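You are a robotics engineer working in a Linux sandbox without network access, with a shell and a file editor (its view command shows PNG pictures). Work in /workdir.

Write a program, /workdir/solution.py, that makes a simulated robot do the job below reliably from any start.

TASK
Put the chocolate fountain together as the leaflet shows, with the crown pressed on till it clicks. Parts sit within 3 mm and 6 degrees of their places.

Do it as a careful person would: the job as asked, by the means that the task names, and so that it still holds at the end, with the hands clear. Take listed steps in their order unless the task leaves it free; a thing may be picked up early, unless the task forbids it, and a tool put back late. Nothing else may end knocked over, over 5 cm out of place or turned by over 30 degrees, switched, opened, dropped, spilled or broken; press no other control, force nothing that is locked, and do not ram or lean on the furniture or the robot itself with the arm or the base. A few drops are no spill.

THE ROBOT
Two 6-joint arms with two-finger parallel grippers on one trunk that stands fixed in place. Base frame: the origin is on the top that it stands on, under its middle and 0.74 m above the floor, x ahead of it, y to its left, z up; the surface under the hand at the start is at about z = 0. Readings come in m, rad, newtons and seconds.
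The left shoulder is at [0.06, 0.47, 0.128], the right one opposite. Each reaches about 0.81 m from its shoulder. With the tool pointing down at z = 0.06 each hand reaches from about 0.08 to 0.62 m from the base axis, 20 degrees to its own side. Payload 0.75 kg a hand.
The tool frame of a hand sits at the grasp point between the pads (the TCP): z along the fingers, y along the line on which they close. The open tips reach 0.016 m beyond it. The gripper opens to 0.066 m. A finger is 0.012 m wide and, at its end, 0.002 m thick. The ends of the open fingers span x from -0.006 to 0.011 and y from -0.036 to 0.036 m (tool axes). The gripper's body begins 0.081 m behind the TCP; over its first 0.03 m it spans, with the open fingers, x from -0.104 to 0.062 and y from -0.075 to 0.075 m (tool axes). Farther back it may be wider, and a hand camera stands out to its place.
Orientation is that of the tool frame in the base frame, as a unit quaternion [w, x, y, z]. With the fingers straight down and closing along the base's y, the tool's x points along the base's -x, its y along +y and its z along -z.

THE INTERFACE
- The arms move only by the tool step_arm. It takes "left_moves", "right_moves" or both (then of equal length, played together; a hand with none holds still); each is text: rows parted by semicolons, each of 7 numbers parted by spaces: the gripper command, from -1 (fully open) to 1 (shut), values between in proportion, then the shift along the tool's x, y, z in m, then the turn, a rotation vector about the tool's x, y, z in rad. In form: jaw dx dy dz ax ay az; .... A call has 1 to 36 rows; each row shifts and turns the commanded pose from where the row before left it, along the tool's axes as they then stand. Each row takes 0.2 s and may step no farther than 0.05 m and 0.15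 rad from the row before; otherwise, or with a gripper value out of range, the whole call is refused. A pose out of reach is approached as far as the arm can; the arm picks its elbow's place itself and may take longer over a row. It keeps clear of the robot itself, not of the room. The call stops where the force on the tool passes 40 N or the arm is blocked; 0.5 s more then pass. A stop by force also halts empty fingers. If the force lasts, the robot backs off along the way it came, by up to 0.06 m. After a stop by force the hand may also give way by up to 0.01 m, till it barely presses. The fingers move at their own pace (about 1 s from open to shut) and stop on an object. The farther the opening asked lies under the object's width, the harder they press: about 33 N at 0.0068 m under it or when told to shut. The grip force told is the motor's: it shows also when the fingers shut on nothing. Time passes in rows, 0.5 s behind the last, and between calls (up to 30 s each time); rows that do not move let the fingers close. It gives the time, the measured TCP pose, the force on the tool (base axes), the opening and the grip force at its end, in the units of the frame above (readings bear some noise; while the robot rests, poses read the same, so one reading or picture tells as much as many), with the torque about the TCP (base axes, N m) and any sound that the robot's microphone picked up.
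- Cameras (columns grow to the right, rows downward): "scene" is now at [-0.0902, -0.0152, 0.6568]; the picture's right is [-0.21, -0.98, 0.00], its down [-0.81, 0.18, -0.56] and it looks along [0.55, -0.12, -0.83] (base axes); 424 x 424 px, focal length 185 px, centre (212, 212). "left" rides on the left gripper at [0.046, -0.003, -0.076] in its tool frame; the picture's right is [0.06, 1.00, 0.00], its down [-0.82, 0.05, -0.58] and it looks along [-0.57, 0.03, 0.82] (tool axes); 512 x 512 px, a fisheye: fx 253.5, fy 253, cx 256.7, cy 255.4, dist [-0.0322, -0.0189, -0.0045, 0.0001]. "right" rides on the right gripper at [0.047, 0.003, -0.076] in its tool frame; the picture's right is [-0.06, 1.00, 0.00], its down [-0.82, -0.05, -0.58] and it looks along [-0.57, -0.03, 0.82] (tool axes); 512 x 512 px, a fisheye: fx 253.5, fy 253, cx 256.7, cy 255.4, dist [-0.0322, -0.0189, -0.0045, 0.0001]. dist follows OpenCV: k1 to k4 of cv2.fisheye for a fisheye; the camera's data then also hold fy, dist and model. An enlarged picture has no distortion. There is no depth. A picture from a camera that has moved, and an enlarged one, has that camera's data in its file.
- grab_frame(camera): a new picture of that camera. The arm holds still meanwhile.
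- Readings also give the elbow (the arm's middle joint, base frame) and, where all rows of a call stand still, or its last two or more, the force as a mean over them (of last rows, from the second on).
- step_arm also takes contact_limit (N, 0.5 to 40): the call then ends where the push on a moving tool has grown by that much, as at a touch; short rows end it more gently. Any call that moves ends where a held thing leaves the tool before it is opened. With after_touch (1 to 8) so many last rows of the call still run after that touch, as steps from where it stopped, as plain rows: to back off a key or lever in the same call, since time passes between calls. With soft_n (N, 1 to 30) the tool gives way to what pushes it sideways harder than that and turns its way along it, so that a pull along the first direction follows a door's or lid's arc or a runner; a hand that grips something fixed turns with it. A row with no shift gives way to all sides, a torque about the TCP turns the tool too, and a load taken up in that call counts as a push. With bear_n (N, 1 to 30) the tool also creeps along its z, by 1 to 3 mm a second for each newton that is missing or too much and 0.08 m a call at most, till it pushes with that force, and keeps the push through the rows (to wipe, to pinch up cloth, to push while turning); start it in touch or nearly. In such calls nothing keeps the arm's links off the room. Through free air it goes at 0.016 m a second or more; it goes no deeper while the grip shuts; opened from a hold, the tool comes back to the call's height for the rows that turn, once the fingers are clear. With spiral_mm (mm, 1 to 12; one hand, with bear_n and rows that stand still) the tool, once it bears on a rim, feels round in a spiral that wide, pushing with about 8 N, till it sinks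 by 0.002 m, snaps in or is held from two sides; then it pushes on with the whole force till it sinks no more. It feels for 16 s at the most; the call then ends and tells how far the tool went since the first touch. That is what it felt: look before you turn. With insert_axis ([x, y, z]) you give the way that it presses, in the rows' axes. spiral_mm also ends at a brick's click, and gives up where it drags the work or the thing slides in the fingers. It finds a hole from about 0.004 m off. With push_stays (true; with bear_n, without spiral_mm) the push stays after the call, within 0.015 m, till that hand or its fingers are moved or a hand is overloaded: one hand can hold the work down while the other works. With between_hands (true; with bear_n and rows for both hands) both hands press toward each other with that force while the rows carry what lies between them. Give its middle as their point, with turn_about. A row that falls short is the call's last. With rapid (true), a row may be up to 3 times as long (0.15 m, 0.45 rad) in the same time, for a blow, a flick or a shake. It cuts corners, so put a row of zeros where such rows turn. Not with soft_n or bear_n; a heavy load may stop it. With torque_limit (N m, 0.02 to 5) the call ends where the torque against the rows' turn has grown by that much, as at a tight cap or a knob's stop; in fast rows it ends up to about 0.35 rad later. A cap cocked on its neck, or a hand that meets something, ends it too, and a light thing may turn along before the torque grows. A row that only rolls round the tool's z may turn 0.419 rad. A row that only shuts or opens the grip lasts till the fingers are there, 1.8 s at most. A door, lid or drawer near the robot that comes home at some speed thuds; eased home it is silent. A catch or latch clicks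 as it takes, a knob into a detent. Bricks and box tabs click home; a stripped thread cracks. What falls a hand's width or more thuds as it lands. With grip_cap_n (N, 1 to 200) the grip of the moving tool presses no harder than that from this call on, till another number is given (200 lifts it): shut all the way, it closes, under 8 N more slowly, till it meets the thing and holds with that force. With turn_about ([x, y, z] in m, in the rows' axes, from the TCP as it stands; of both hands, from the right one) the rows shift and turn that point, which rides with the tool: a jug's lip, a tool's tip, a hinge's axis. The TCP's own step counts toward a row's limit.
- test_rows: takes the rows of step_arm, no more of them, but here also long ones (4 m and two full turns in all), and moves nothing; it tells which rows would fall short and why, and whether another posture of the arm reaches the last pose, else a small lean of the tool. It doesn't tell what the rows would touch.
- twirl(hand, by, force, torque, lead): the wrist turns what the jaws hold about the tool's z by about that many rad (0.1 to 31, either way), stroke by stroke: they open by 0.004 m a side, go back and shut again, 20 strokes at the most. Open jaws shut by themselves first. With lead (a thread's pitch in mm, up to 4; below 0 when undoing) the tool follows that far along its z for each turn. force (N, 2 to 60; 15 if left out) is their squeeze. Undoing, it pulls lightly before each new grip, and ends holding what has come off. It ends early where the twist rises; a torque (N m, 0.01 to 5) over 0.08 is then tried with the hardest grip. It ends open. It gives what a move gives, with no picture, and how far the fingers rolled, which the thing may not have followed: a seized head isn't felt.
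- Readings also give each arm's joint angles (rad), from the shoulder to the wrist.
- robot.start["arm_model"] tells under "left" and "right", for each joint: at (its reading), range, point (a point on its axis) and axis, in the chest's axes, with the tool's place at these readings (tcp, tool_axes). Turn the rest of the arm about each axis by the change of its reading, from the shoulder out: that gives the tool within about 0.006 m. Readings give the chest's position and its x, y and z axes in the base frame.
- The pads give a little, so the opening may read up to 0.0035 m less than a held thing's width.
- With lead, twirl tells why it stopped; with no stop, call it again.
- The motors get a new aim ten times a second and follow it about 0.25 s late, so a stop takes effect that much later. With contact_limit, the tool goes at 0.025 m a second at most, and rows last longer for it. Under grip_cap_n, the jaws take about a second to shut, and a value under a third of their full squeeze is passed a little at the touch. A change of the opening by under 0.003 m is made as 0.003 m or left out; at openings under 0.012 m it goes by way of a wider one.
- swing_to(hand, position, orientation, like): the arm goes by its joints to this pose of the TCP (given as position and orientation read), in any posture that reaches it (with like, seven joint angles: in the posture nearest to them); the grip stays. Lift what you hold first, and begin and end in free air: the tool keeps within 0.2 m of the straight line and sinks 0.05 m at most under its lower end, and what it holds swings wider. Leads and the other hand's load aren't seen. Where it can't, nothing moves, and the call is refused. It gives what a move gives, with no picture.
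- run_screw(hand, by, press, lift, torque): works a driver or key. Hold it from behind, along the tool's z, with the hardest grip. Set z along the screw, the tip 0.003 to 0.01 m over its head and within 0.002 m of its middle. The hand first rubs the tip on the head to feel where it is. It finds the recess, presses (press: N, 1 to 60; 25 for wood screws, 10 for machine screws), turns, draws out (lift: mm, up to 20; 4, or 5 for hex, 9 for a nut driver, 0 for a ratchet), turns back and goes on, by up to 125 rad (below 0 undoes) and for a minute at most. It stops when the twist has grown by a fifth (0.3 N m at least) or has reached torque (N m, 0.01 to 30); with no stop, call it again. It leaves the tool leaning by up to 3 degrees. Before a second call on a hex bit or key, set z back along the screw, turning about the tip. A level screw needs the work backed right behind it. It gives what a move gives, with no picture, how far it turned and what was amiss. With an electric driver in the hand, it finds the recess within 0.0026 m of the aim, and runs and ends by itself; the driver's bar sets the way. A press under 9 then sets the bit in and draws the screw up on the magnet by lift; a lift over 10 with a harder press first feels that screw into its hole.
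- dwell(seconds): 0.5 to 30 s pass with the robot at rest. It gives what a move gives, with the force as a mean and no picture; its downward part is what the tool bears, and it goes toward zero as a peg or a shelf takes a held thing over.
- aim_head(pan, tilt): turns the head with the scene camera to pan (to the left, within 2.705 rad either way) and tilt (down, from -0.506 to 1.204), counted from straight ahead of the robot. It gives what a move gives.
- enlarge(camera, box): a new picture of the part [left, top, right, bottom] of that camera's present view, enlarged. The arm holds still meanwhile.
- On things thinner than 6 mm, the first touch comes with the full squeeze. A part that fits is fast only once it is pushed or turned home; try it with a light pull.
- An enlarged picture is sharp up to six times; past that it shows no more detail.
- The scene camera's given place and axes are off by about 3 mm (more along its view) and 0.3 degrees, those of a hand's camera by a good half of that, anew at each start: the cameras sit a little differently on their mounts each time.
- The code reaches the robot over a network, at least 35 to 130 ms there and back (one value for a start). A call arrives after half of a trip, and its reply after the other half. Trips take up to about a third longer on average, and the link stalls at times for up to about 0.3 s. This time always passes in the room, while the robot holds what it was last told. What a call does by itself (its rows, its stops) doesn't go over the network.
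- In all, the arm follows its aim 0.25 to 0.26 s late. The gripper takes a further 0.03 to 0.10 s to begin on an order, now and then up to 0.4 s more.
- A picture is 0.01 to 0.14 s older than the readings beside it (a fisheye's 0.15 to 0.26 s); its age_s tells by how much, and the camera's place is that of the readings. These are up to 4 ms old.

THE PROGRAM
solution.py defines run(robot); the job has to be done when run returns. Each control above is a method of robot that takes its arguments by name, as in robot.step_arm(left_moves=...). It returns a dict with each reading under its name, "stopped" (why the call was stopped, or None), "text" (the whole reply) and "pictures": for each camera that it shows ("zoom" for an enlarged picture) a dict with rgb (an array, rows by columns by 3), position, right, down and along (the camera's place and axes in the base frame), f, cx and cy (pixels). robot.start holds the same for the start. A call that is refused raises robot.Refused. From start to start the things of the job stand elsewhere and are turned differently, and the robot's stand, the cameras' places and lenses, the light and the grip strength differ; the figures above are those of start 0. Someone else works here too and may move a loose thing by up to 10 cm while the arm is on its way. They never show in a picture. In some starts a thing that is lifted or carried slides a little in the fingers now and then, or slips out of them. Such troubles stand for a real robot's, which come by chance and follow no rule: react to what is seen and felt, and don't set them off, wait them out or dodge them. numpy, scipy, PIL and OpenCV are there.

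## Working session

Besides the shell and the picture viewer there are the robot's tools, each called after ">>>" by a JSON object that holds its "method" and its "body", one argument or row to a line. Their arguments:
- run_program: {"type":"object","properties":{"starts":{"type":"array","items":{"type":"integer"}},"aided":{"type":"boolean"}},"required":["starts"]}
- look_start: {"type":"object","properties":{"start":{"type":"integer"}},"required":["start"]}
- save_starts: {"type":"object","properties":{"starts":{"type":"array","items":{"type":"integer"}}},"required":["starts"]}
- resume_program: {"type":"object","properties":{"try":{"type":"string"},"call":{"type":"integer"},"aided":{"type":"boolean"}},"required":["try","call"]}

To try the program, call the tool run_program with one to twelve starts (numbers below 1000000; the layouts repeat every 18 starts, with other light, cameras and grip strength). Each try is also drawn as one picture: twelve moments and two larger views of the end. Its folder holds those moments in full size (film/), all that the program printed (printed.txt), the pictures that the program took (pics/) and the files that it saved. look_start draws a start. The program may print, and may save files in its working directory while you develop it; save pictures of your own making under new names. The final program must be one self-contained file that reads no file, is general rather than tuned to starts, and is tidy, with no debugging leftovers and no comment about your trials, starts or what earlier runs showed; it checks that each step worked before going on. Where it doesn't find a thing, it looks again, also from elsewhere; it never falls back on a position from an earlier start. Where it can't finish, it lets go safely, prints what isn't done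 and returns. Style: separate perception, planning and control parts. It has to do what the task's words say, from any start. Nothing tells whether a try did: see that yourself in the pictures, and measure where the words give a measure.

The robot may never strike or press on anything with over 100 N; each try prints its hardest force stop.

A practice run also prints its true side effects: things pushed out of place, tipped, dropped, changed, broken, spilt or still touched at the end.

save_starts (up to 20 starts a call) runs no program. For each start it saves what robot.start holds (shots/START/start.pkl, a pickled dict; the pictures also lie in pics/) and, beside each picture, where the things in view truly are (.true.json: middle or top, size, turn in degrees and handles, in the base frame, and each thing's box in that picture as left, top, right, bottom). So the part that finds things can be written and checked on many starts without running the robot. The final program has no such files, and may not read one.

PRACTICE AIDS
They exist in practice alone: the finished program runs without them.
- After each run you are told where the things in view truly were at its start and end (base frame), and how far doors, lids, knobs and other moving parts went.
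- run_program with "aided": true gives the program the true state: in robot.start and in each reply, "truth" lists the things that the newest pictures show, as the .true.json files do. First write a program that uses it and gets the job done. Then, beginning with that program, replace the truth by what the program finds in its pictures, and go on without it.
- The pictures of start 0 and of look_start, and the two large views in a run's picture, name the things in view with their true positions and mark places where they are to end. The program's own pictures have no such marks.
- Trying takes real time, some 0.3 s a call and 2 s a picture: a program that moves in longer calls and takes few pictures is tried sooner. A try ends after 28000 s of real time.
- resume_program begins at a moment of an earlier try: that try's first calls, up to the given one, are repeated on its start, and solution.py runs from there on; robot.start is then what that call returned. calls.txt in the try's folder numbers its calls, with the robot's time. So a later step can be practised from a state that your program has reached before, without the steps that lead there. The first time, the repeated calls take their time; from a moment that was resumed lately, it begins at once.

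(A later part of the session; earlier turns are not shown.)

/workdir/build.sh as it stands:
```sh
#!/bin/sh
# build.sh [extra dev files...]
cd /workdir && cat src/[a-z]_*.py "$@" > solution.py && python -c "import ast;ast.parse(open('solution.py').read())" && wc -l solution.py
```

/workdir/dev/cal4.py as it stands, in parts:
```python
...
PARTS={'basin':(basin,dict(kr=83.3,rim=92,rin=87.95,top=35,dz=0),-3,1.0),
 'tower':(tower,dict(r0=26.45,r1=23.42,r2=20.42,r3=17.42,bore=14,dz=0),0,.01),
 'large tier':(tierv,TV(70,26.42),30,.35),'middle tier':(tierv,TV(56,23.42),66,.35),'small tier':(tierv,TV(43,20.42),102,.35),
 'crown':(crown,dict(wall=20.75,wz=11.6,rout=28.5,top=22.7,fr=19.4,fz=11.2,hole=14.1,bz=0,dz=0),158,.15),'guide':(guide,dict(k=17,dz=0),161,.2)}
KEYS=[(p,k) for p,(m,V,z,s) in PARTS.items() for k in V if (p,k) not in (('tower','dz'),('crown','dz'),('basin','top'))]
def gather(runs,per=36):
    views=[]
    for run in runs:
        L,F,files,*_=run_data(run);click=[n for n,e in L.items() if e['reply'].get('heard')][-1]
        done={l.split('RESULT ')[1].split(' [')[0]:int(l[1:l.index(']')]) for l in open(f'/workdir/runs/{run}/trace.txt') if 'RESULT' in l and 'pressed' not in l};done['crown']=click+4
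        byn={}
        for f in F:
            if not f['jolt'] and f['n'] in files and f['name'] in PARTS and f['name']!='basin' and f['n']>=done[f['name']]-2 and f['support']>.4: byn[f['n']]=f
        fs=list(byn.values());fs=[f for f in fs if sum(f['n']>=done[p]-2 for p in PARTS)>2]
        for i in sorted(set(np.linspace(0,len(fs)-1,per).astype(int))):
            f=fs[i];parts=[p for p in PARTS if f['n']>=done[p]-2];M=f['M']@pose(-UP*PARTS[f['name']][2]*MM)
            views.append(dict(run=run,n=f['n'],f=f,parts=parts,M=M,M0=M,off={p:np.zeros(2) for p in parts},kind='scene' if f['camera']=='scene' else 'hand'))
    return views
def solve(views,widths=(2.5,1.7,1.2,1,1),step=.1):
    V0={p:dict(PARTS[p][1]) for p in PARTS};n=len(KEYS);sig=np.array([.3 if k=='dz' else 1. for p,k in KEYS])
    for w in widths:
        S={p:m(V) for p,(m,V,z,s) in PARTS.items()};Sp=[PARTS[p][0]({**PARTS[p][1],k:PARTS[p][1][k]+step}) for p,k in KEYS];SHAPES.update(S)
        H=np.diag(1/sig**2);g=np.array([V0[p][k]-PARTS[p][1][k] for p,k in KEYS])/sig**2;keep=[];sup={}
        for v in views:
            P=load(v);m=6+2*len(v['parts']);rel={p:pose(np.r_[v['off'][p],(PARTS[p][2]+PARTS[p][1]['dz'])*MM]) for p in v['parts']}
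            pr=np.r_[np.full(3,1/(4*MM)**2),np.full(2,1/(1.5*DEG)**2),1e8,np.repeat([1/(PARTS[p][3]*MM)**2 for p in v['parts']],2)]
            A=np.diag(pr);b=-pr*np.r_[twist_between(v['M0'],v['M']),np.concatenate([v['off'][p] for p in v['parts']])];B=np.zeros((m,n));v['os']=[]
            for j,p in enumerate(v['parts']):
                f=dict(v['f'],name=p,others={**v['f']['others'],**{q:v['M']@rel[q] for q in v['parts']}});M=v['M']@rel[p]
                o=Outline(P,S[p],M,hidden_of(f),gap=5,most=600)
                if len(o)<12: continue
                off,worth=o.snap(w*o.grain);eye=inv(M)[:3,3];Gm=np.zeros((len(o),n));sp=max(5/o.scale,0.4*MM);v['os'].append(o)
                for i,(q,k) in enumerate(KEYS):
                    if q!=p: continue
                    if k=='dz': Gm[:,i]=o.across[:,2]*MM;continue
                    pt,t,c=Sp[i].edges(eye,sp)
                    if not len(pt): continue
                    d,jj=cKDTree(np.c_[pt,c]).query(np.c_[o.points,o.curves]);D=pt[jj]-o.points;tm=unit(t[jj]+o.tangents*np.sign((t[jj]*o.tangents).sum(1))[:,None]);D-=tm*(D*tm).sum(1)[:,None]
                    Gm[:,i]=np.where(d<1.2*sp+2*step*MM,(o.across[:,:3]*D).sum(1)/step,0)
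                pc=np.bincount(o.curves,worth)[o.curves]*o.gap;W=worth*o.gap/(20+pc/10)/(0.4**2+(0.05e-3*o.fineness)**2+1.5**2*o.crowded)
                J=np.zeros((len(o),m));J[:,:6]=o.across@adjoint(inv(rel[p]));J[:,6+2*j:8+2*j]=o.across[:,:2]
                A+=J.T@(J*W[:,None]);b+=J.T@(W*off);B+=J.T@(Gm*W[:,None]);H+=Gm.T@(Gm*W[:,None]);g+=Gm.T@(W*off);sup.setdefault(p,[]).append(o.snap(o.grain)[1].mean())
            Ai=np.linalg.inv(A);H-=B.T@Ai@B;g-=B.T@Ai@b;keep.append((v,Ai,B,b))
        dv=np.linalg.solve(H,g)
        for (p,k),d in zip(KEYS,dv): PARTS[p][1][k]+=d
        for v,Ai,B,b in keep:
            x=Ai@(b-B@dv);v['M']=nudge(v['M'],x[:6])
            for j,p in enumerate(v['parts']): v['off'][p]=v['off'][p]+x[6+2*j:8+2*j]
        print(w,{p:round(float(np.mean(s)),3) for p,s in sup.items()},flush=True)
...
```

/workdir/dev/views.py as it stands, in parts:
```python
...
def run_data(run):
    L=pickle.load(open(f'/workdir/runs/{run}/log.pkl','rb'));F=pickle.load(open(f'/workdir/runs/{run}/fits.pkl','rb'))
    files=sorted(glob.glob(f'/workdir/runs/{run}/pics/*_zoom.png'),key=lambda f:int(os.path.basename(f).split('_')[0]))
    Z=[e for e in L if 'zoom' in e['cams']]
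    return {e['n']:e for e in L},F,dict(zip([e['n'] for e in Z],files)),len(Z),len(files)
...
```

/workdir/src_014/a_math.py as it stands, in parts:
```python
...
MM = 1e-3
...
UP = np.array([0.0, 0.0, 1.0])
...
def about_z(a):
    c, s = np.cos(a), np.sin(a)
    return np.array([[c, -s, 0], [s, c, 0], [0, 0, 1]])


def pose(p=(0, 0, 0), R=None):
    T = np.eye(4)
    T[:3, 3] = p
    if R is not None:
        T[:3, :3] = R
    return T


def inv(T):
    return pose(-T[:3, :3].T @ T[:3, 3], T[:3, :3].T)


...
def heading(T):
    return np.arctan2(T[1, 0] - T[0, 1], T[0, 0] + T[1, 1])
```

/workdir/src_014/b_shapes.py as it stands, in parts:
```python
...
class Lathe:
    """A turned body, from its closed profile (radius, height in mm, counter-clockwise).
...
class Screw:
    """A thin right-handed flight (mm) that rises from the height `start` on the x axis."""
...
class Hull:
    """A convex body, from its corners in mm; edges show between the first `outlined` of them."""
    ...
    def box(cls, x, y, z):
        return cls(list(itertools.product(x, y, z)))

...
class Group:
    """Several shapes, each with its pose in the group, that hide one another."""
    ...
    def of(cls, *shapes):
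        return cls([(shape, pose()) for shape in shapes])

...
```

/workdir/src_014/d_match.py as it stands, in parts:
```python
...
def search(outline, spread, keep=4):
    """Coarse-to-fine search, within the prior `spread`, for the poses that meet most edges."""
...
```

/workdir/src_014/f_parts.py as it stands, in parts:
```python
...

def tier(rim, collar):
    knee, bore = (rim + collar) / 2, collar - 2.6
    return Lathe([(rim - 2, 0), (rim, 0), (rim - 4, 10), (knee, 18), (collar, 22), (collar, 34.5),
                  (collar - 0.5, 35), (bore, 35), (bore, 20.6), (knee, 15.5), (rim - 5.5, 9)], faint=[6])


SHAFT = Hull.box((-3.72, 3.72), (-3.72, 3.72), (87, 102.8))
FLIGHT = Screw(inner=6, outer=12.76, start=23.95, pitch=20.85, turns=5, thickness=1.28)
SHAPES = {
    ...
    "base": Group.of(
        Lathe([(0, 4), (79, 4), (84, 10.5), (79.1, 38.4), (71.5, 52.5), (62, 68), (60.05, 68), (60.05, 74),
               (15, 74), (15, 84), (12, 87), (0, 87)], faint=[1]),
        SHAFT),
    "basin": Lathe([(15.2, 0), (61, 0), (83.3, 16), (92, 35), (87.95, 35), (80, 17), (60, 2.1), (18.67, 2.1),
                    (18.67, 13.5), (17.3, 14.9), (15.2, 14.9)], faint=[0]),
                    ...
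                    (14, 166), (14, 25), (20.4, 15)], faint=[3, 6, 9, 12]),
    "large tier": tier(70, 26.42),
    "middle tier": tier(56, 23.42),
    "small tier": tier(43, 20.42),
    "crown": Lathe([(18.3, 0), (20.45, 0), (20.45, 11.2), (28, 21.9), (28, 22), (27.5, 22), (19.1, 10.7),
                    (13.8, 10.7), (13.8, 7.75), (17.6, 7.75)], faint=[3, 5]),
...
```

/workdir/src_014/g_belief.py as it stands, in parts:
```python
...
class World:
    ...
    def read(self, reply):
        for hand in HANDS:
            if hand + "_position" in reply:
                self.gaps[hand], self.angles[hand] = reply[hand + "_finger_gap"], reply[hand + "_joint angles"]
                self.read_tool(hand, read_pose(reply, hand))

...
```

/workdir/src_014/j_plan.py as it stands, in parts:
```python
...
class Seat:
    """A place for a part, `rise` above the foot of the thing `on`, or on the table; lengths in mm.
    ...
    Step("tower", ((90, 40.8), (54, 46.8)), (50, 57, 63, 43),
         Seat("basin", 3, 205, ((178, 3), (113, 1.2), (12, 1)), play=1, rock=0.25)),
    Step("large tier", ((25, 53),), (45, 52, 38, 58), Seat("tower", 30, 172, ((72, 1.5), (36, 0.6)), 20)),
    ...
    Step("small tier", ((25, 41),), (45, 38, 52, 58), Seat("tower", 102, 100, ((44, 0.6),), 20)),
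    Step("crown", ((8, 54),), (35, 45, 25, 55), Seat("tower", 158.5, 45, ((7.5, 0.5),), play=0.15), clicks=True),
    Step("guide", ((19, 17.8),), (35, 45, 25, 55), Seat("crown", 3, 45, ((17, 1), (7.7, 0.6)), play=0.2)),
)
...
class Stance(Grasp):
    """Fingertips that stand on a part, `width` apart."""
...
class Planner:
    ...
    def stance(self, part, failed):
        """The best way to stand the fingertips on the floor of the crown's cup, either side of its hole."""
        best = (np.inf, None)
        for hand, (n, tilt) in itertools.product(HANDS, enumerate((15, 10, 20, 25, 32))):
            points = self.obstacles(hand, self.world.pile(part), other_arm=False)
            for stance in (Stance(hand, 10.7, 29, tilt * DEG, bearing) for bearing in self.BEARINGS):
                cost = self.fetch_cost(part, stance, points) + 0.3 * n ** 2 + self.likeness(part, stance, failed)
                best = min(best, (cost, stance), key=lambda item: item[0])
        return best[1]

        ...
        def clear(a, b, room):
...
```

```bash
cd /workdir; for s in 1 3 4 5 6 8; do echo "## $s: $(grep GATE runs/014_start$s/trace.txt | sed 's/.*GATE //' | awk '{printf "%s%s ", substr($0,1,2), ($NF=="True"?"+":"-")}')"; done; echo; grep -c "LEAP" runs/014_start*/trace.txt; python - <<'E'
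import re,glob,collections,numpy as np
d=collections.defaultdict(list)
for f in glob.glob('/workdir/runs/014_*/trace.txt'):
    for l in open(f):
        m=re.search(r'fit (\w+) (.+?)  sup ([\d.]+) len (\d+) share ([\d.]+) surprise ([\d.]+)',l)
        if m and int(m[4])>300: d[m[2],'scene' if m[1]=='scene' else 'hand'].append((float(m[3]),float(m[6])))
for k,v in sorted(d.items()):
    v=np.array(v);print(k,len(v),'sup',np.percentile(v[:,0],[5,25,50]).round(2),'surprise',np.percentile(v[:,1],[50,90,99]).round(1))
E
```

```text
## 1: ba+ au+ to+ to+ to+ la+ la+ mi+ mi+ sm+ cr+ gu+ gu- gu- gu- gu- gu- gu- gu+ gu- gu- gu+ 
## 3: ba+ au+ to+ to+ to+ la+ la+ mi+ mi+ sm+ cr+ gu+ gu+ 
## 4: ba+ au+ to+ to+ to+ la+ la+ mi+ mi+ sm+ cr+ gu+ gu+ 
## 5: ba+ au+ to+ to+ to+ la+ la+ mi+ mi+ sm+ cr+ gu+ gu+ 
## 6: ba+ au+ to+ to+ to+ la+ la+ mi+ mi+ sm+ cr+ gu+ gu+ 
## 8: ba+ au+ to+ to+ to+ la+ la+ mi+ mi+ sm+ cr+ gu+ gu+ 

runs/014_start1/trace.txt:48
runs/014_start3/trace.txt:36
runs/014_start4/trace.txt:39
runs/014_start5/trace.txt:19
runs/014_start6/trace.txt:43
runs/014_start8/trace.txt:65
('auger', 'hand') 207 sup [0.52 0.58 0.62] surprise [0.6 1.7 2.5]
('auger', 'scene') 132 sup [0.57 0.63 0.68] surprise [0.6 2.2 4. ]
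('base', 'hand') 63 sup [0.41 0.5  0.56] surprise [1.3 2.2 2.8]
('base', 'scene') 163 sup [0.21 0.44 0.55] surprise [1.4 2.1 2.8]
('basin', 'hand') 438 sup [0.47 0.62 0.72] surprise [1.2 2.4 3.6]
('basin', 'scene') 452 sup [0.22 0.71 0.76] surprise [2.5 4.1 4.7]
('block', 'hand') 24 sup [0.6  0.66 0.73] surprise [1.  1.8 2.6]
('block', 'scene') 83 sup [0.25 0.5  0.56] surprise [0.7 2.5 4. ]
('crown', 'hand') 233 sup [0.48 0.55 0.61] surprise [1.7 3.1 4.2]
('crown', 'scene') 176 sup [0.22 0.54 0.59] surprise [1.4 2.8 3.8]
('guide', 'hand') 149 sup [0.47 0.56 0.61] surprise [1.3 2.2 3.7]
('guide', 'scene') 142 sup [0.13 0.42 0.66] surprise [0.7 3.2 4.4]
('large tier', 'hand') 209 sup [0.56 0.64 0.68] surprise [0.6 1.6 2.4]
('large tier', 'scene') 280 sup [0.11 0.62 0.72] surprise [0.9 1.6 2.3]
('leaflet', 'scene') 95 sup [0.37 0.55 0.84] surprise [2.2 3.1 3.8]
('middle tier', 'hand') 164 sup [0.53 0.61 0.65] surprise [0.6 1.4 2.4]
('middle tier', 'scene') 202 sup [0.21 0.57 0.64] surprise [0.8 1.4 2.9]
('small tier', 'hand') 251 sup [0.43 0.53 0.62] surprise [1.4 2.9 3.6]
('small tier', 'scene') 229 sup [0.22 0.54 0.58] surprise [0.9 1.4 2.1]
('tower', 'hand') 298 sup [0.5  0.57 0.62] surprise [0.6 1.5 2.4]
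('tower', 'scene') 281 sup [0.18 0.61 0.67] surprise [0.6 1.6 2.5]
```

```bash
cd /workdir; python - <<'E'
p='src/f_parts.py';s=open(p).read()
a=s.index('def tier(');b=s.index('SHAFT = ')
s=s[:a]+'''def tier(rim, collar):
    knee, bore = (rim + collar) / 2, collar - 2.53
    return Lathe([(rim - 2, 0.25), (rim, 0.25), (rim - 3.95, 10.15), (knee, 18), (collar, 22.15), (collar, 34.6),
                  (collar - 0.5, 35.1), (bore, 35.1), (bore, 20.6), (knee, 15.5), (rim - 5.5, 9)], faint=[6])


'''+s[b:]
s=s.replace('tier(70, 26.42)','tier(69.72, 26.38)').replace('tier(56, 23.42)','tier(55.77, 23.38)').replace('tier(43, 20.42)','tier(42.8, 20.38)')
a=s.index('    "crown": Lathe(');b=s.index('}\nCLOUDS')
s=s[:a]+'''    "crown": Lathe([(18.3, 0), (20.68, 0), (20.68, 11.4), (28.4, 22.3), (28.4, 22.45), (27.9, 22.45), (19.38, 11),
                    (14.06, 11), (14.06, 8), (17.6, 8)], faint=[3, 5, 8]),
    "guide": Lathe([(4.95, 0), (12.15, 0), (13.65, 1.5), (13.65, 8), (16.94, 8), (16.94, 10.5), (8.95, 10.5),
                    (8.95, 32.9), (7.96, 33.9), (3.38, 33.9), (3.38, 3)], faint=[6]),
'''+s[b:]
a=s.index('    "basin": Lathe(');b=s.index('    "block"')
s=s[:a]+'''    "basin": Lathe([(15.3, 0), (61.4, 0), (83.75, 16.5), (92.6, 35.55), (88.57, 35.55), (80.5, 17.4), (60.4, 2.45),
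                    (18.8, 2.45), (18.8, 13.9), (17.4, 15.3), (15.3, 15.3)], faint=[0]),
'''+s[b:]
open(p,'w').write(s)
p='src/j_plan.py';s=open(p).read()
s=s.replace('Seat("tower", 158.5, 45, ((7.5, 0.5),)','Seat("tower", 158.4, 45, ((7.6, 0.5),)').replace('((17, 1), (7.7, 0.6))','((17, 1), (8, 0.6))').replace("Stance(hand, 10.7,","Stance(hand, 11,")
open(p,'w').write(s)
E
cd dev; cat > cal5.py <<'E'
import cal4
from cal4 import *
def basin(v): return Lathe([(v['hole'],0),(61.4,0),(v['kr'],16.5),(92.6,35.55),(v['rin'],35.55),(80.5,17.4),(v['fr'],v['fz']),(v['hub'],v['fz']),(v['hub'],v['hz']-1.4),(v['hub']-1.4,v['hz']),(v['hole'],v['hz'])],faint=[0])
def base(v): return Group.of(Lathe([(0,4),(79,4),(v['r1'],v['z1']),(v['r2'],v['z2']),(v['r3'],52.5),(62,68),(v['r4'],68),(v['r4'],74),(v['hub'],74),(v['hub'],v['hz']-3),(v['hub']-3,v['hz']),(0,v['hz'])],faint=[1]),Hull.box((-v['s'],v['s']),(-v['s'],v['s']),(v['hz'],v['sz'])))
def auger(v): return Group.of(Lathe([(0,0),(v['r0'],0),(v['r0'],18),(v['r1'],22),(v['r1'],150),(3,152.1),(3,166),(1.85,168),(0,168)],faint=[6]),Screw(6,v['fr'],v['fs'],v['pitch']/5,5,1.28))
PARTS.clear();PARTS.update({'basin':(basin,dict(hole=15.3,kr=83.75,rin=88.57,fr=60.4,fz=2.45,hub=18.8,hz=15.3,dz=0),74,.2),
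 'base':(base,dict(r1=84,z1=10.5,r2=79.1,z2=38.4,r3=71.5,r4=60.05,hub=15,hz=87,s=3.72,sz=102.8,dz=0),0,.01),'auger':(auger,dict(r0=10.5,r1=6,fr=12.76,fs=23.95,pitch=104.25,dz=0),87,.3)})
KEYS[:]=[(p,k) for p,(m,V,z,s) in PARTS.items() for k in V if (p,k) not in (('base','dz'),('basin','dz'))]
views=[]
for run in sys.argv[1:]:
    L,F,files,*_=run_data(run)
    done={l.split('RESULT ')[1].split(' [')[0]:int(l[1:l.index(']')]) for l in open(f'/workdir/runs/{run}/trace.txt') if 'RESULT' in l and 'pressed' not in l};done['base']=0
    byn={}
    for f in F:
        if not f['jolt'] and f['n'] in files and f['name']=='basin' and done['basin']-2<=f['n']<done['tower']-25 and f['support']>.4: byn[f['n']]=f
    fs=list(byn.values())
    for i in sorted(set(np.linspace(0,len(fs)-1,40).astype(int))):
        f=fs[i];parts=[p for p in PARTS if f['n']>=done[p]-2];B=f['others']['base'];M=f['M']@pose(-UP*74*MM);M=M@pose(R=about_z(heading(inv(M)@B)))
        f=dict(f,others=dict(f['others']))
        views.append(dict(run=run,n=f['n'],f=f,parts=parts,M=M,M0=M,off={p:np.zeros(2) for p in parts},yaw={'auger':heading(inv(B)@f['others']['auger'])}))
print(len(views));solve(views,(2.5,1.7,1.2,1,1))
E
sed -i "s|rel={p:pose(np.r_\[v\['off'\]\[p\],(PARTS\[p\]\[2\]+PARTS\[p\]\[1\]\['dz'\])\*MM\]) for|rel={p:pose(np.r_[v['off'][p],(PARTS[p][2]+PARTS[p][1]['dz'])*MM],about_z(v.get('yaw',{}).get(p,0))) for|" cal4.py; grep -c "v.get('yaw'" cal4.py
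sed -i "s|J\[:,6+2\*j:8+2\*j\]=o.across\[:,:2\]|J[:,6+2*j:8+2*j]=(o.across[:,:3]@rel[p][:3,:3].T)[:,:2]|" cal4.py
export OPENBLAS_NUM_THREADS=1; (time python cal5.py 014_start1 014_start3 014_start4 > /tmp/a.txt 2>&1 &  python cal5.py 014_start5 014_start6 014_start8 > /tmp/b.txt 2>&1; wait); cat /tmp/a.txt /tmp/b.txt
```

```text
1
104
2.5 {'basin': 0.533, 'base': 0.319, 'auger': 0.483}
1.7 {'basin': 0.72, 'base': 0.476, 'auger': 0.588}
1.2 {'basin': 0.725, 'base': 0.486, 'auger': 0.611}
1 {'basin': 0.727, 'base': 0.488, 'auger': 0.621}
1 {'basin': 0.727, 'base': 0.489, 'auger': 0.625}
basin hole=15.26(0.01) kr=83.83(0.03) rin=88.54(0.01) fr=60.40(1.00) fz=2.37(0.03) hub=18.80(0.01) hz=15.29(0.02) dz=0.00(0.00)
base r1=83.33(0.03) z1=10.95(0.10) r2=78.91(0.13) z2=38.55(0.38) r3=71.61(0.11) r4=59.81(0.06) hub=15.00(0.01) hz=87.35(0.03) s=3.69(0.01) sz=103.02(0.04) dz=0.00(0.00)
auger r0=10.54(0.03) r1=6.00(0.01) fr=12.72(0.02) fs=24.00(0.09) pitch=104.23(0.12) dz=0.29(0.08)
97
2.5 {'basin': 0.502, 'base': 0.303, 'auger': 0.531}
1.7 {'basin': 0.701, 'base': 0.423, 'auger': 0.622}
1.2 {'basin': 0.706, 'base': 0.446, 'auger': 0.634}
1 {'basin': 0.71, 'base': 0.447, 'auger': 0.639}
1 {'basin': 0.712, 'base': 0.447, 'auger': 0.643}
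basin hole=15.33(0.01) kr=83.86(0.03) rin=88.58(0.01) fr=60.40(1.00) fz=2.32(0.02) hub=18.79(0.01) hz=15.24(0.01) dz=0.00(0.00)
base r1=83.39(0.04) z1=11.21(0.13) r2=78.93(0.16) z2=38.41(0.46) r3=71.63(0.14) r4=61.32(0.08) hub=15.03(0.01) hz=87.34(0.03) s=3.68(0.01) sz=103.06(0.03) dz=0.00(0.00)
auger r0=10.48(0.02) r1=5.98(0.01) fr=12.71(0.02) fs=24.07(0.10) pitch=104.09(0.12) dz=0.17(0.08)
real	0m44.873s
user	0m43.064s
sys	0m0.622s
```

```bash
cd /workdir; python - <<'E'
p='src/f_parts.py';s=open(p).read()
a=s.index('    "basin": Lathe(');b=s.index('    "block"')
s=s[:a]+'''    "basin": Lathe([(15.3, 0), (61.4, 0), (83.85, 16.2), (92.6, 35.25), (88.57, 35.25), (80.5, 17.1), (60.4, 2.05),
                    (18.8, 2.05), (18.8, 13.55), (17.4, 14.95), (15.3, 14.95)], faint=[0]),
'''+s[b:]
s=s.replace("(84, 10.5), (79.1, 38.4), (71.5, 52.5)","(83.5, 10.75), (78.95, 38.2), (71.6, 52.2)").replace("(-3.72, 3.72), (-3.72, 3.72)","(-3.7, 3.7), (-3.7, 3.7)").replace("outer=12.76","outer=12.73")
open(p,'w').write(s)
p='src/j_plan.py';s=open(p).read()
s=s.replace('Seat("basin", 3, 205','Seat("basin", 2.7, 205')
open(p,'w').write(s)
E
awk -F'[][]' '$2>=48 && $2<=62' runs/014_start1/trace.txt | grep -v "  fit" | cut -c1-200; echo; awk -F'[][]' '$2>=249 && $2<=256' runs/014_start5/trace.txt | grep -v "  fit" | cut -c1-200; echo;  awk -F'[][]' '$2>=251 && $2<=256 || $2>=285 && $2<=290' runs/014_start6/trace.txt | grep -v "  fit" | cut -c1-200; cd dev; python lg.py 014_start1 55 | cut -c1-600; python lg.py 014_start6 254 | cut -c1-600
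```

```text
[48]     move left 2 dq [-1.38  6.09 -0.22 -3.21 -5.46  2.3 ] miss [ 0.05  0.17 -0.2  -0.05 -0.05  0.23] [ 1.16 -0.66 -0.12] F [2.4, -1.4, -0.1]
[49]     move left 1 dq [0.   0.   0.   0.   0.33 0.12] miss [ 0.01  0.03 -0.17  0.43  0.78 -0.25] [-1.41  0.75 -0.16] F [-3.6, 3.1, 0.9]
[50]     move left 1 dq [ 0.    0.    0.   -0.15 -0.46  0.14] miss [ 0.03 -0.   -0.16  0.55  0.12 -0.15] [0.9  0.32 0.39] F [0.5, -1.4, -0.1]
[52]     jaw left 0 0.036 31.9
[52] == lift basin  t 187
[53]     move left 2 dq [ 0.   -5.   -2.59  5.27  6.79 -6.27] miss [ 0.1   0.13  0.29  0.19  0.08 -0.2 ] [-0.91  2.22 -2.69] F [-3.1, 2.6, -2.6]
[54]     hold [0.78 0.18 0.55] [-0.23 -0.21  0.1 ] gap 0.036
[54] == carry basin  t 192
[55] SETBACK the left arm stopped short: stopped in row 5 (left hand): the held thing left the tool; the commanded pose is now the measured one
[55] == abandon basin  t 196
[57]     jaw left 0.0493 0.0493 0.0
[58]     move left 3 dq [ 3.15 -7.2  -4.7   0.79 12.28 -0.66] miss [ 0.19 -1.08 -0.29 -0.39 -0.22  0.02] [-0.03  0.42 10.66] F [-2.4, 1.4, -1.8]
[60]     move left 1 dq [ 60.74 -38.71  18.06  18.75  16.2  -40.02] miss [ 0.99  0.47 -0.16 -0.29  0.4   1.1 ] [-0.51  2.91 -1.4 ] F [0.3, 1.4, -0.2]

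[250]     move right 2 dq [ 3.59  1.35  5.3   2.91 -6.73 -1.07] miss [-0.07  0.17  0.05  0.15 -0.02 -0.01] [-0.28  0.13 -0.5 ] F [1.3, 0.7, -1.2]
[252]     jaw right 0 0.0519 32.9
[252] == lift large tier  t 627
[253] SETBACK the right arm stopped short: stopped in row 7 (right hand): the held thing left the tool; the commanded pose is now the measured one
[253] == abandon large tier  t 629
[255]     jaw right 0.065 0.0651 0.1
[256]     move right 3 dq [ -7.11   0.08 -13.56  -4.23  14.57   1.29] miss [-0.05 -0.45 -0.04  0.17  0.3  -0.01] [-0.55  0.22  2.62] F [1.3, 0.3, -0.2]

[251]     move right 1 dq [ 0.   -0.17  0.    0.44 -0.23  0.45] miss [ 0.13 -0.17 -0.11 -0.   -0.07  0.17] [0.57 0.9  1.11] F [-2.9, -0.9, -0.1]
[252]     move right 1 dq [ 0.    0.17  0.   -0.26  0.09  0.  ] miss [-0.04 -0.14 -0.04 -0.08 -0.05  0.03] [ 0.71 -0.14  0.63] F [-0.9, 0.1, -0.7]
[253]     jaw right 0 0.0518 33.1
[253] == lift large tier  t 637
[254] SETBACK the right arm stopped short: stopped in row 6 (right hand): the held thing left the tool; the commanded pose is now the measured one
[254] == abandon large tier  t 638
[256]     jaw right 0.065 0.0647 0.2
[285]     move right 1 dq [ 0.21  0.    0.   -0.28  0.12  0.  ] miss [-0.03 -0.05  0.01  0.01 -0.01 -0.03] [ 0.14 -0.07  0.23] F [-0.8, -0.7, -0.1]
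[287]     jaw right 0 0.052 33.0
[287] == lift large tier  t 687
[288] SETBACK the right arm stopped short: stopped in row 6 (right hand): the held thing left the tool; the commanded pose is now the measured one
[288] == abandon large tier  t 689
[290]     jaw right 0.065 0.0646 0.1
55 step_arm {'left_moves': '1.000000 -0.015534 0.007076 -0.007567 0.005980 0.001529 -0.006862;1.000000 -0.020894 0.005819 -0.014180 0.004767 -0.003396 0.003666;1.000000 -0.021983 0.006356 -0.018018 0.000760 -0.00
time_s: 96.9
left_position: [0.3516, 0.1114, 0.1586]
left_orientation: [0.155, 0.604, 0.766, -0.157]
left_ft_force: [-0.1, -0.6, -1.2]
left_torque: [-0.03, 0.03, 0.0]
left_finger_gap: 0.0
left_grip_force: 23.1
left_joint angles: [0.77, 0.147, 0.0, 1.684, 0.335, 0.984, -0.709]
left_elbow: [0.134, 0.398, 0.416]
right_position: [0.2731, -0.5465, 0.32]
right_orientation: [0.212, 0.171, 0.961, -0.039]
right_ft_force: [-0.2, -0.9, 0.2]
right_torque: [0.03, -0.01, -0.03]
right_finger_gap: 0.0659
right_grip_force: 0.1
right_joint angles: [-0.34, -0.672, 0.0, 1.899, -0.007, 1.48, 0.01]
right_elbow: [-0.072, -0.4231, 0.4]
left joints allow a turn about the tool's z of: [2.269, -3.665]
chest position: [0.0001, -0.0002, 0.1279]
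chest axes: [[1.0, 0.0, 0.0], [0.0, 1.0, 0.0], [0.0, 0.0, 1.0]]
head pan, tilt: [0.0, 1.049]
stopped in row 5 (left hand): the held thing left the tool; the commanded pose is now the measured one

254 step_arm {'right_moves': '1.000000 -0.004607 -0.002777 -0.009675 0.011950 0.004548 -0.002983;1.000000 -0.005031 -0.000068 -0.006379 -0.000193 0.000272 -0.000178;1.000000 -0.003720 0.000106 -0.004737 -0.000271 
time_s: 452.5
left_position: [0.2723, 0.5476, 0.3213]
left_orientation: [0.215, -0.169, 0.961, 0.037]
left_ft_force: [0.5, 0.8, -0.1]
left_torque: [-0.05, 0.03, 0.01]
left_finger_gap: 0.066
left_grip_force: 0.1
left_joint angles: [-0.353, -0.675, 0.0, 1.897, 0.003, 1.48, -0.005]
left_elbow: [-0.072, 0.421, 0.399]
right_position: [0.2721, -0.2404, 0.0804]
right_orientation: [-0.138, 0.859, -0.391, -0.301]
right_ft_force: [-1.2, -0.7, 0.6]
right_torque: [0.04, -0.1, -0.09]
right_finger_gap: 0.0
right_grip_force: 25.8
right_joint angles: [0.431, 0.093, 0.0, 2.143, 0.695, 1.218, -2.21]
right_elbow: [0.1392, -0.434, 0.421]
right joints allow a turn about the tool's z of: [5.236, -0.698]
chest position: [-0.0, 0.0001, 0.1281]
chest axes: [[1.0, 0.0, 0.0], [0.0, 1.0, 0.0], [0.0, 0.0, 1.0]]
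head pan, tilt: [0.0, 1.049]
stopped in row 6 (right hand): the held thing left the tool; the commanded pose is now the measured one
```

```bash
cd /workdir; ./build.sh dev/trace.py; cp -r src src_015; df -h /workdir | tail -1; du -sh runs
```

```text
2474 solution.py
/dev/vda        252G  3.3G   78G   5% /
1.8G	runs
```

>>> {"method": "run_program", "body": {
  "starts": [9,10,11,12,13,14,15,16,17,18,20,25],
  "aided": true
}}

```text
start 9: the program ran to its end; ended at 964 s after 551 calls; force stops 0; side effects: none; picture: runs/015_start9/film.png
truly, at the start (base frame, m): fountain base middle [0.259, -0.037, 0.052], turned -85.0 degrees; basin middle [0.223, 0.221, 0.018], turned -98.0 degrees; auger middle [0.374, -0.214, 0.098], turned -121.0 degrees; tower middle [0.329, -0.327, 0.083], turned -180.0 degrees; large tier middle [0.12, -0.261, 0.018], turned 114.0 degrees; middle tier middle [0.385, -0.452, 0.018], turned 88.0 degrees; small tier middle [0.412, -0.004, 0.018], turned 88.0 degrees; auger guide middle [0.321, 0.416, 0.017], turned 142.0 degrees; crown middle [0.395, 0.323, 0.011], turned -62.0 degrees; drying peg middle [0.374, -0.214, 0.015], turned -121.0 degrees; leaflet middle [0.605, 0.201, 0.133], turned -88.0 degrees
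truly, at the end (base frame, m): fountain base middle [0.259, -0.037, 0.052], turned -85.0 degrees; basin middle [0.259, -0.037, 0.092], turned 174.0 degrees; auger middle [0.259, -0.037, 0.171], turned -85.0 degrees; tower middle [0.259, -0.038, 0.16], turned -65.0 degrees; large tier middle [0.259, -0.038, 0.125], turned 117.0 degrees; middle tier middle [0.259, -0.038, 0.161], turned -101.0 degrees; small tier middle [0.259, -0.038, 0.197], turned 28.0 degrees; auger guide middle [0.259, -0.038, 0.255], turned -8.0 degrees; crown middle [0.259, -0.038, 0.246], turned 163.0 degrees
The fountain is put together.
[486] SOUND heard: snap
[551] END t 1695 cpu 241

start 10: the program ran to its end; ended at 948 s after 546 calls; force stops 0; side effects: none; picture: runs/015_start10/film.png
truly, at the start (base frame, m): fountain base middle [0.296, -0.088, 0.052], turned -86.0 degrees; basin middle [0.284, 0.129, 0.018], turned -1.0 degrees; auger middle [0.49, -0.233, 0.098], turned -68.0 degrees; tower middle [0.575, -0.364, 0.083], turned -97.0 degrees; large tier middle [0.274, -0.303, 0.018], turned -122.0 degrees; middle tier middle [0.449, -0.555, 0.018], turned -113.0 degrees; small tier middle [0.498, -0.04, 0.018], turned 9.0 degrees; auger guide middle [0.51, 0.241, 0.017], turned 56.0 degrees; crown middle [0.317, 0.35, 0.011], turned 23.0 degrees; drying peg middle [0.49, -0.233, 0.015], turned -68.0 degrees; leaflet middle [0.67, 0.17, 0.133], turned -90.0 degrees
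truly, at the end (base frame, m): fountain base middle [0.296, -0.088, 0.052], turned -86.0 degrees; basin middle [0.296, -0.088, 0.092], turned 15.0 degrees; auger middle [0.297, -0.088, 0.171], turned 9.0 degrees; tower middle [0.297, -0.088, 0.16], turned 7.0 degrees; large tier middle [0.297, -0.088, 0.125], turned -27.0 degrees; middle tier middle [0.297, -0.088, 0.161], turned 58.0 degrees; small tier middle [0.297, -0.088, 0.197], turned -8.0 degrees; auger guide middle [0.297, -0.088, 0.255], turned -88.0 degrees; crown middle [0.297, -0.088, 0.246], turned -144.0 degrees
The fountain is put together.
[484] SOUND heard: snap
[546] END t 1760 cpu 252

start 11: the program ran to its end; ended at 943 s after 558 calls; force stops 0; side effects: none; picture: runs/015_start11/film.png
truly, at the start (base frame, m): fountain base middle [0.299, -0.087, 0.052], turned 119.0 degrees; basin middle [0.291, 0.149, 0.018], turned -97.0 degrees; auger middle [0.484, -0.209, 0.098], turned -75.0 degrees; tower middle [0.509, -0.034, 0.083], turned -17.0 degrees; large tier middle [0.273, -0.307, 0.018], turned -78.0 degrees; middle tier middle [0.477, -0.489, 0.018], turned -123.0 degrees; small tier middle [0.491, 0.131, 0.018], turned 88.0 degrees; auger guide middle [0.288, 0.321, 0.017], turned -8.0 degrees; crown middle [0.366, 0.322, 0.011], turned 142.0 degrees; drying peg middle [0.484, -0.209, 0.015], turned -75.0 degrees; leaflet middle [0.663, 0.204, 0.133], turned -88.0 degrees
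truly, at the end (base frame, m): fountain base middle [0.299, -0.087, 0.052], turned 119.0 degrees; basin middle [0.299, -0.087, 0.092], turned -75.0 degrees; auger middle [0.299, -0.087, 0.171], turned -63.0 degrees; tower middle [0.3, -0.086, 0.16], turned -57.0 degrees; large tier middle [0.299, -0.086, 0.125], turned 4.0 degrees; middle tier middle [0.3, -0.086, 0.161], turned 52.0 degrees; small tier middle [0.3, -0.086, 0.197], turned 110.0 degrees; auger guide middle [0.3, -0.087, 0.255], turned 44.0 degrees; crown middle [0.3, -0.086, 0.246], turned -178.0 degrees
The fountain is put together.
[233] SETBACK the large tier is not where it was
[493] SOUND heard: snap
[558] END t 1747 cpu 247

start 12: the program ran to its end; ended at 1044 s after 593 calls; force stops 0; side effects: none; picture: runs/015_start12/film.png
truly, at the start (base frame, m): fountain base middle [0.166, -0.011, 0.052], turned 94.0 degrees; basin middle [0.12, 0.205, 0.018], turned -93.0 degrees; auger middle [0.393, -0.132, 0.098], turned -113.0 degrees; tower middle [0.31, -0.252, 0.083], turned -157.0 degrees; large tier middle [0.076, -0.21, 0.018], turned -100.0 degrees; middle tier middle [0.494, -0.362, 0.018], turned 72.0 degrees; small tier middle [0.342, 0.128, 0.018], turned 19.0 degrees; auger guide middle [0.282, 0.314, 0.017], turned 84.0 degrees; crown middle [0.264, 0.444, 0.011], turned -101.0 degrees; leaflet middle [0.535, 0.293, 0.133], turned -91.0 degrees; drying peg middle [0.393, -0.132, 0.015], turned -113.0 degrees
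truly, at the end (base frame, m): fountain base middle [0.166, -0.011, 0.052], turned 94.0 degrees; basin middle [0.166, -0.011, 0.092], turned -153.0 degrees; auger middle [0.166, -0.011, 0.171], turned -90.0 degrees; tower middle [0.166, -0.01, 0.16], turned 150.0 degrees; large tier middle [0.166, -0.01, 0.125], turned 149.0 degrees; middle tier middle [0.166, -0.01, 0.161], turned 123.0 degrees; small tier middle [0.166, -0.01, 0.197], turned -6.0 degrees; auger guide middle [0.166, -0.011, 0.255], turned -21.0 degrees; crown middle [0.166, -0.01, 0.246], turned 93.0 degrees; leaflet middle [0.535, 0.293, 0.133], turned -91.0 degrees
The fountain is put together.
[253] SETBACK the large tier is not where it was
[528] SOUND heard: snap
[593] END t 1855 cpu 287

start 13: the program ran to its end; ended at 990 s after 554 calls; force stops 0; side effects: none; picture: runs/015_start13/film.png
truly, at the start (base frame, m): fountain base middle [0.314, -0.126, 0.052], turned -95.0 degrees; basin middle [0.256, 0.094, 0.018], turned -83.0 degrees; auger middle [0.523, -0.242, 0.098], turned -106.0 degrees; tower middle [0.503, -0.404, 0.083], turned 80.0 degrees; large tier middle [0.359, -0.339, 0.018], turned 77.0 degrees; middle tier middle [0.338, -0.548, 0.018], turned -66.0 degrees; small tier middle [0.442, 0.07, 0.018], turned 2.0 degrees; auger guide middle [0.446, 0.182, 0.017], turned -111.0 degrees; crown middle [0.221, 0.334, 0.011], turned -151.0 degrees; leaflet middle [0.67, 0.12, 0.133], turned -90.0 degrees; drying peg middle [0.523, -0.242, 0.015], turned -106.0 degrees
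truly, at the end (base frame, m): fountain base middle [0.314, -0.126, 0.052], turned -95.0 degrees; basin middle [0.314, -0.125, 0.092], turned -76.0 degrees; tower middle [0.315, -0.125, 0.16], turned 45.0 degrees; large tier middle [0.315, -0.125, 0.125], turned 34.0 degrees; middle tier middle [0.315, -0.125, 0.161], turned -75.0 degrees; small tier middle [0.315, -0.125, 0.197], turned 52.0 degrees; auger guide middle [0.315, -0.125, 0.255], turned -73.0 degrees; crown middle [0.315, -0.125, 0.246], turned 52.0 degrees
The fountain is put together.
[492] SOUND heard: snap
[554] END t 1774 cpu 269

start 14: the program ran to its end; ended at 1770 s after 931 calls; force stops 0; side effects: none; picture: runs/015_start14/film.png
truly, at the start (base frame, m): fountain base middle [0.298, -0.095, 0.052], turned -83.0 degrees; basin middle [0.205, 0.141, 0.018], turned 83.0 degrees; auger middle [0.492, -0.221, 0.098], turned -99.0 degrees; tower middle [0.603, -0.256, 0.083], turned -160.0 degrees; large tier middle [0.237, -0.302, 0.018], turned -63.0 degrees; middle tier middle [0.402, -0.506, 0.018], turned -112.0 degrees; small tier middle [0.435, 0.185, 0.018], turned -114.0 degrees; auger guide middle [0.38, 0.362, 0.017], turned -85.0 degrees; crown middle [0.25, 0.395, 0.011], turned -105.0 degrees; drying peg middle [0.492, -0.221, 0.015], turned -99.0 degrees; leaflet middle [0.664, 0.117, 0.133], turned -90.0 degrees
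truly, at the end (base frame, m): fountain base middle [0.297, -0.095, 0.052], turned -83.0 degrees; basin middle [0.298, -0.094, 0.092], turned 3.0 degrees; tower middle [0.298, -0.094, 0.16], turned -48.0 degrees; large tier middle [0.298, -0.094, 0.125], turned 60.0 degrees; middle tier middle [0.298, -0.094, 0.161], turned 46.0 degrees; small tier middle [0.298, -0.094, 0.197], turned 109.0 degrees; auger guide middle [0.298, -0.094, 0.255], turned 107.0 degrees; crown middle [0.298, -0.094, 0.246], turned 87.0 degrees
The fountain is put together.
[51] SETBACK the basin is not where it was
[459] SETBACK the tower catches
[859] SOUND heard: snap
[931] END t 3229 cpu 532

start 15: the program ran to its end; ended at 969 s after 573 calls; force stops 0; side effects: none; picture: runs/015_start15/film.png
truly, at the start (base frame, m): fountain base middle [0.246, 0.109, 0.052], turned 7.0 degrees; basin middle [0.304, 0.342, 0.018], turned 16.0 degrees; auger middle [0.498, -0.079, 0.098], turned -111.0 degrees; tower middle [0.46, -0.262, 0.083], turned 176.0 degrees; large tier middle [0.195, -0.157, 0.018], turned -89.0 degrees; middle tier middle [0.209, -0.362, 0.018], turned 125.0 degrees; small tier middle [0.414, 0.074, 0.018], turned -167.0 degrees; auger guide middle [0.478, 0.315, 0.017], turned -145.0 degrees; crown middle [0.415, 0.173, 0.011], turned 97.0 degrees; drying peg middle [0.498, -0.079, 0.015], turned -111.0 degrees; leaflet middle [0.62, 0.32, 0.133], turned -90.0 degrees
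truly, at the end (base frame, m): fountain base middle [0.246, 0.109, 0.052], turned 7.0 degrees; basin middle [0.246, 0.109, 0.092], turned -74.0 degrees; auger middle [0.246, 0.109, 0.171], turned -79.0 degrees; tower middle [0.246, 0.109, 0.16], turned -47.0 degrees; large tier middle [0.245, 0.109, 0.125], turned -95.0 degrees; middle tier middle [0.246, 0.109, 0.161], turned -71.0 degrees; small tier middle [0.246, 0.109, 0.197], turned -107.0 degrees; auger guide middle [0.246, 0.109, 0.255], turned -156.0 degrees; crown middle [0.246, 0.109, 0.246], turned 102.0 degrees
The fountain is put together.
[318] SETBACK the right arm stopped short: stopped in row 9 (right hand): the held thing left the tool; the co
[513] SOUND heard: snap
[573] END t 1739 cpu 267

start 16: the program ran to its end; ended at 1029 s after 605 calls; force stops 0; side effects: none; picture: runs/015_start16/film.png
truly, at the start (base frame, m): fountain base middle [0.288, -0.041, 0.052], turned -108.0 degrees; basin middle [0.27, 0.183, 0.018], turned 87.0 degrees; auger middle [0.524, -0.207, 0.098], turned -88.0 degrees; tower middle [0.544, -0.102, 0.083], turned 107.0 degrees; large tier middle [0.369, -0.283, 0.018], turned -86.0 degrees; middle tier middle [0.379, -0.459, 0.018], turned 59.0 degrees; small tier middle [0.475, 0.078, 0.018], turned -156.0 degrees; auger guide middle [0.465, 0.322, 0.017], turned 149.0 degrees; crown middle [0.196, 0.338, 0.011], turned 70.0 degrees; drying peg middle [0.524, -0.207, 0.015], turned -88.0 degrees; leaflet middle [0.661, 0.226, 0.133], turned -89.0 degrees
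truly, at the end (base frame, m): fountain base middle [0.288, -0.041, 0.052], turned -108.0 degrees; basin middle [0.288, -0.041, 0.092], turned -19.0 degrees; auger middle [0.288, -0.041, 0.171], turned -15.0 degrees; tower middle [0.289, -0.041, 0.16], turned 84.0 degrees; large tier middle [0.289, -0.04, 0.125], turned -136.0 degrees; middle tier middle [0.289, -0.041, 0.161], turned 15.0 degrees; small tier middle [0.289, -0.041, 0.197], turned -97.0 degrees; auger guide middle [0.289, -0.041, 0.255], turned 128.0 degrees; crown middle [0.289, -0.041, 0.246], turned -80.0 degrees
The fountain is put together.
[380] SETBACK the small tier is not where it was
[541] SOUND heard: snap
[605] END t 1886 cpu 288

start 17: the program ran to its end; ended at 995 s after 556 calls; force stops 0; side effects: none; picture: runs/015_start17/film.png
truly, at the start (base frame, m): fountain base middle [0.189, -0.051, 0.052], turned 78.0 degrees; basin middle [0.093, 0.251, 0.018], turned 25.0 degrees; auger middle [0.468, -0.19, 0.098], turned -52.0 degrees; tower middle [0.601, -0.204, 0.083], turned -99.0 degrees; large tier middle [0.29, -0.287, 0.018], turned -92.0 degrees; middle tier middle [0.358, -0.506, 0.018], turned 37.0 degrees; small tier middle [0.412, -0.006, 0.018], turned 52.0 degrees; auger guide middle [0.305, 0.288, 0.017], turned -74.0 degrees; crown middle [0.427, 0.265, 0.011], turned -90.0 degrees; drying peg middle [0.468, -0.19, 0.015], turned -52.0 degrees; leaflet middle [0.618, 0.226, 0.133], turned -89.0 degrees
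truly, at the end (base frame, m): fountain base middle [0.189, -0.051, 0.052], turned 78.0 degrees; basin middle [0.189, -0.05, 0.092], turned -4.0 degrees; tower middle [0.189, -0.05, 0.16], turned -50.0 degrees; large tier middle [0.189, -0.05, 0.125], turned -138.0 degrees; middle tier middle [0.189, -0.05, 0.161], turned 24.0 degrees; small tier middle [0.189, -0.05, 0.197], turned 63.0 degrees; auger guide middle [0.19, -0.05, 0.255], turned -62.0 degrees; crown middle [0.189, -0.05, 0.246], turned 160.0 degrees
The fountain is put together.
[492] SOUND heard: snap
[556] END t 1814 cpu 256

start 18: the program ran to its end; ended at 961 s after 550 calls; force stops 0; side effects: none; picture: runs/015_start18/film.png
truly, at the start (base frame, m): fountain base middle [0.235, -0.082, 0.052], turned -52.0 degrees; basin middle [0.34, 0.171, 0.018], turned 90.0 degrees; auger middle [0.499, -0.214, 0.098], turned -74.0 degrees; tower middle [0.518, -0.354, 0.083], turned 179.0 degrees; large tier middle [0.178, -0.314, 0.018], turned 174.0 degrees; middle tier middle [0.236, -0.524, 0.018], turned 119.0 degrees; small tier middle [0.472, -0.013, 0.018], turned 168.0 degrees; auger guide middle [0.33, 0.347, 0.017], turned -110.0 degrees; crown middle [0.222, 0.36, 0.011], turned -11.0 degrees; leaflet middle [0.656, 0.099, 0.133], turned -90.0 degrees; drying peg middle [0.499, -0.214, 0.015], turned -74.0 degrees
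truly, at the end (base frame, m): fountain base middle [0.235, -0.082, 0.052], turned -52.0 degrees; basin middle [0.236, -0.082, 0.092], turned -6.0 degrees; tower middle [0.236, -0.083, 0.16], turned -58.0 degrees; large tier middle [0.237, -0.083, 0.125], turned 101.0 degrees; middle tier middle [0.236, -0.083, 0.161], turned 85.0 degrees; small tier middle [0.236, -0.083, 0.197], turned 167.0 degrees; auger guide middle [0.236, -0.082, 0.255], turned 122.0 degrees; crown middle [0.236, -0.083, 0.246], turned -168.0 degrees
The fountain is put together.
[485] SOUND heard: snap
[550] END t 1813 cpu 274

start 20: the program ran to its end; ended at 1047 s after 586 calls; force stops 0; side effects: none; picture: runs/015_start20/film.png
truly, at the start (base frame, m): fountain base middle [0.207, -0.016, 0.052], turned 97.0 degrees; basin middle [0.196, 0.264, 0.018], turned -160.0 degrees; auger middle [0.468, -0.128, 0.098], turned -94.0 degrees; tower middle [0.339, -0.296, 0.083], turned -124.0 degrees; large tier middle [0.198, -0.218, 0.018], turned -94.0 degrees; middle tier middle [0.426, -0.451, 0.018], turned 51.0 degrees; small tier middle [0.381, -0.004, 0.018], turned -99.0 degrees; auger guide middle [0.263, 0.466, 0.017], turned 106.0 degrees; crown middle [0.393, 0.224, 0.011], turned 119.0 degrees; drying peg middle [0.468, -0.128, 0.015], turned -94.0 degrees; leaflet middle [0.579, 0.235, 0.133], turned -91.0 degrees
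truly, at the end (base frame, m): fountain base middle [0.207, -0.016, 0.052], turned 97.0 degrees; basin middle [0.208, -0.016, 0.092], turned 125.0 degrees; auger middle [0.208, -0.016, 0.171], turned -83.0 degrees; tower middle [0.208, -0.016, 0.16], turned -157.0 degrees; large tier middle [0.208, -0.016, 0.125], turned -145.0 degrees; middle tier middle [0.208, -0.016, 0.161], turned 30.0 degrees; small tier middle [0.208, -0.016, 0.197], turned -53.0 degrees; auger guide middle [0.208, -0.017, 0.255], turned -78.0 degrees; crown middle [0.208, -0.016, 0.246], turned 12.0 degrees
The fountain is put together.
[325] SETBACK the right arm stopped short: stopped in row 7 (right hand): the held thing left the tool; the co
[527] SOUND heard: snap
[586] END t 1914 cpu 313

start 25: the program ran to its end; ended at 1224 s after 712 calls; force stops 0; side effects: none; picture: runs/015_start25/film.png
truly, at the start (base frame, m): fountain base middle [0.296, -0.085, 0.052], turned 87.0 degrees; basin middle [0.23, 0.149, 0.018], turned -72.0 degrees; auger middle [0.433, -0.264, 0.098], turned -84.0 degrees; tower middle [0.315, -0.574, 0.083], turned 20.0 degrees; large tier middle [0.215, -0.347, 0.018], turned -116.0 degrees; middle tier middle [0.595, -0.369, 0.018], turned -96.0 degrees; small tier middle [0.487, -0.073, 0.018], turned 108.0 degrees; auger guide middle [0.299, 0.347, 0.017], turned 106.0 degrees; crown middle [0.395, 0.362, 0.011], turned 66.0 degrees; drying peg middle [0.433, -0.264, 0.015], turned -84.0 degrees; leaflet middle [0.667, 0.225, 0.133], turned -91.0 degrees
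truly, at the end (base frame, m): fountain base middle [0.296, -0.085, 0.052], turned 87.0 degrees; basin middle [0.296, -0.084, 0.092], turned -48.0 degrees; auger middle [0.295, -0.084, 0.171], turned -4.0 degrees; tower middle [0.295, -0.085, 0.16], turned 122.0 degrees; large tier middle [0.295, -0.085, 0.125], turned 21.0 degrees; middle tier middle [0.295, -0.085, 0.161], turned -22.0 degrees; small tier middle [0.295, -0.085, 0.197], turned 103.0 degrees; auger guide middle [0.295, -0.085, 0.255], turned -63.0 degrees; crown middle [0.295, -0.085, 0.246], turned -103.0 degrees
The fountain is put together.
[161] SETBACK the fingers have not got the tower
[195] SETBACK the fingers have not got the tower
[599] SOUND heard: snap
[712] END t 2150 cpu 316
```

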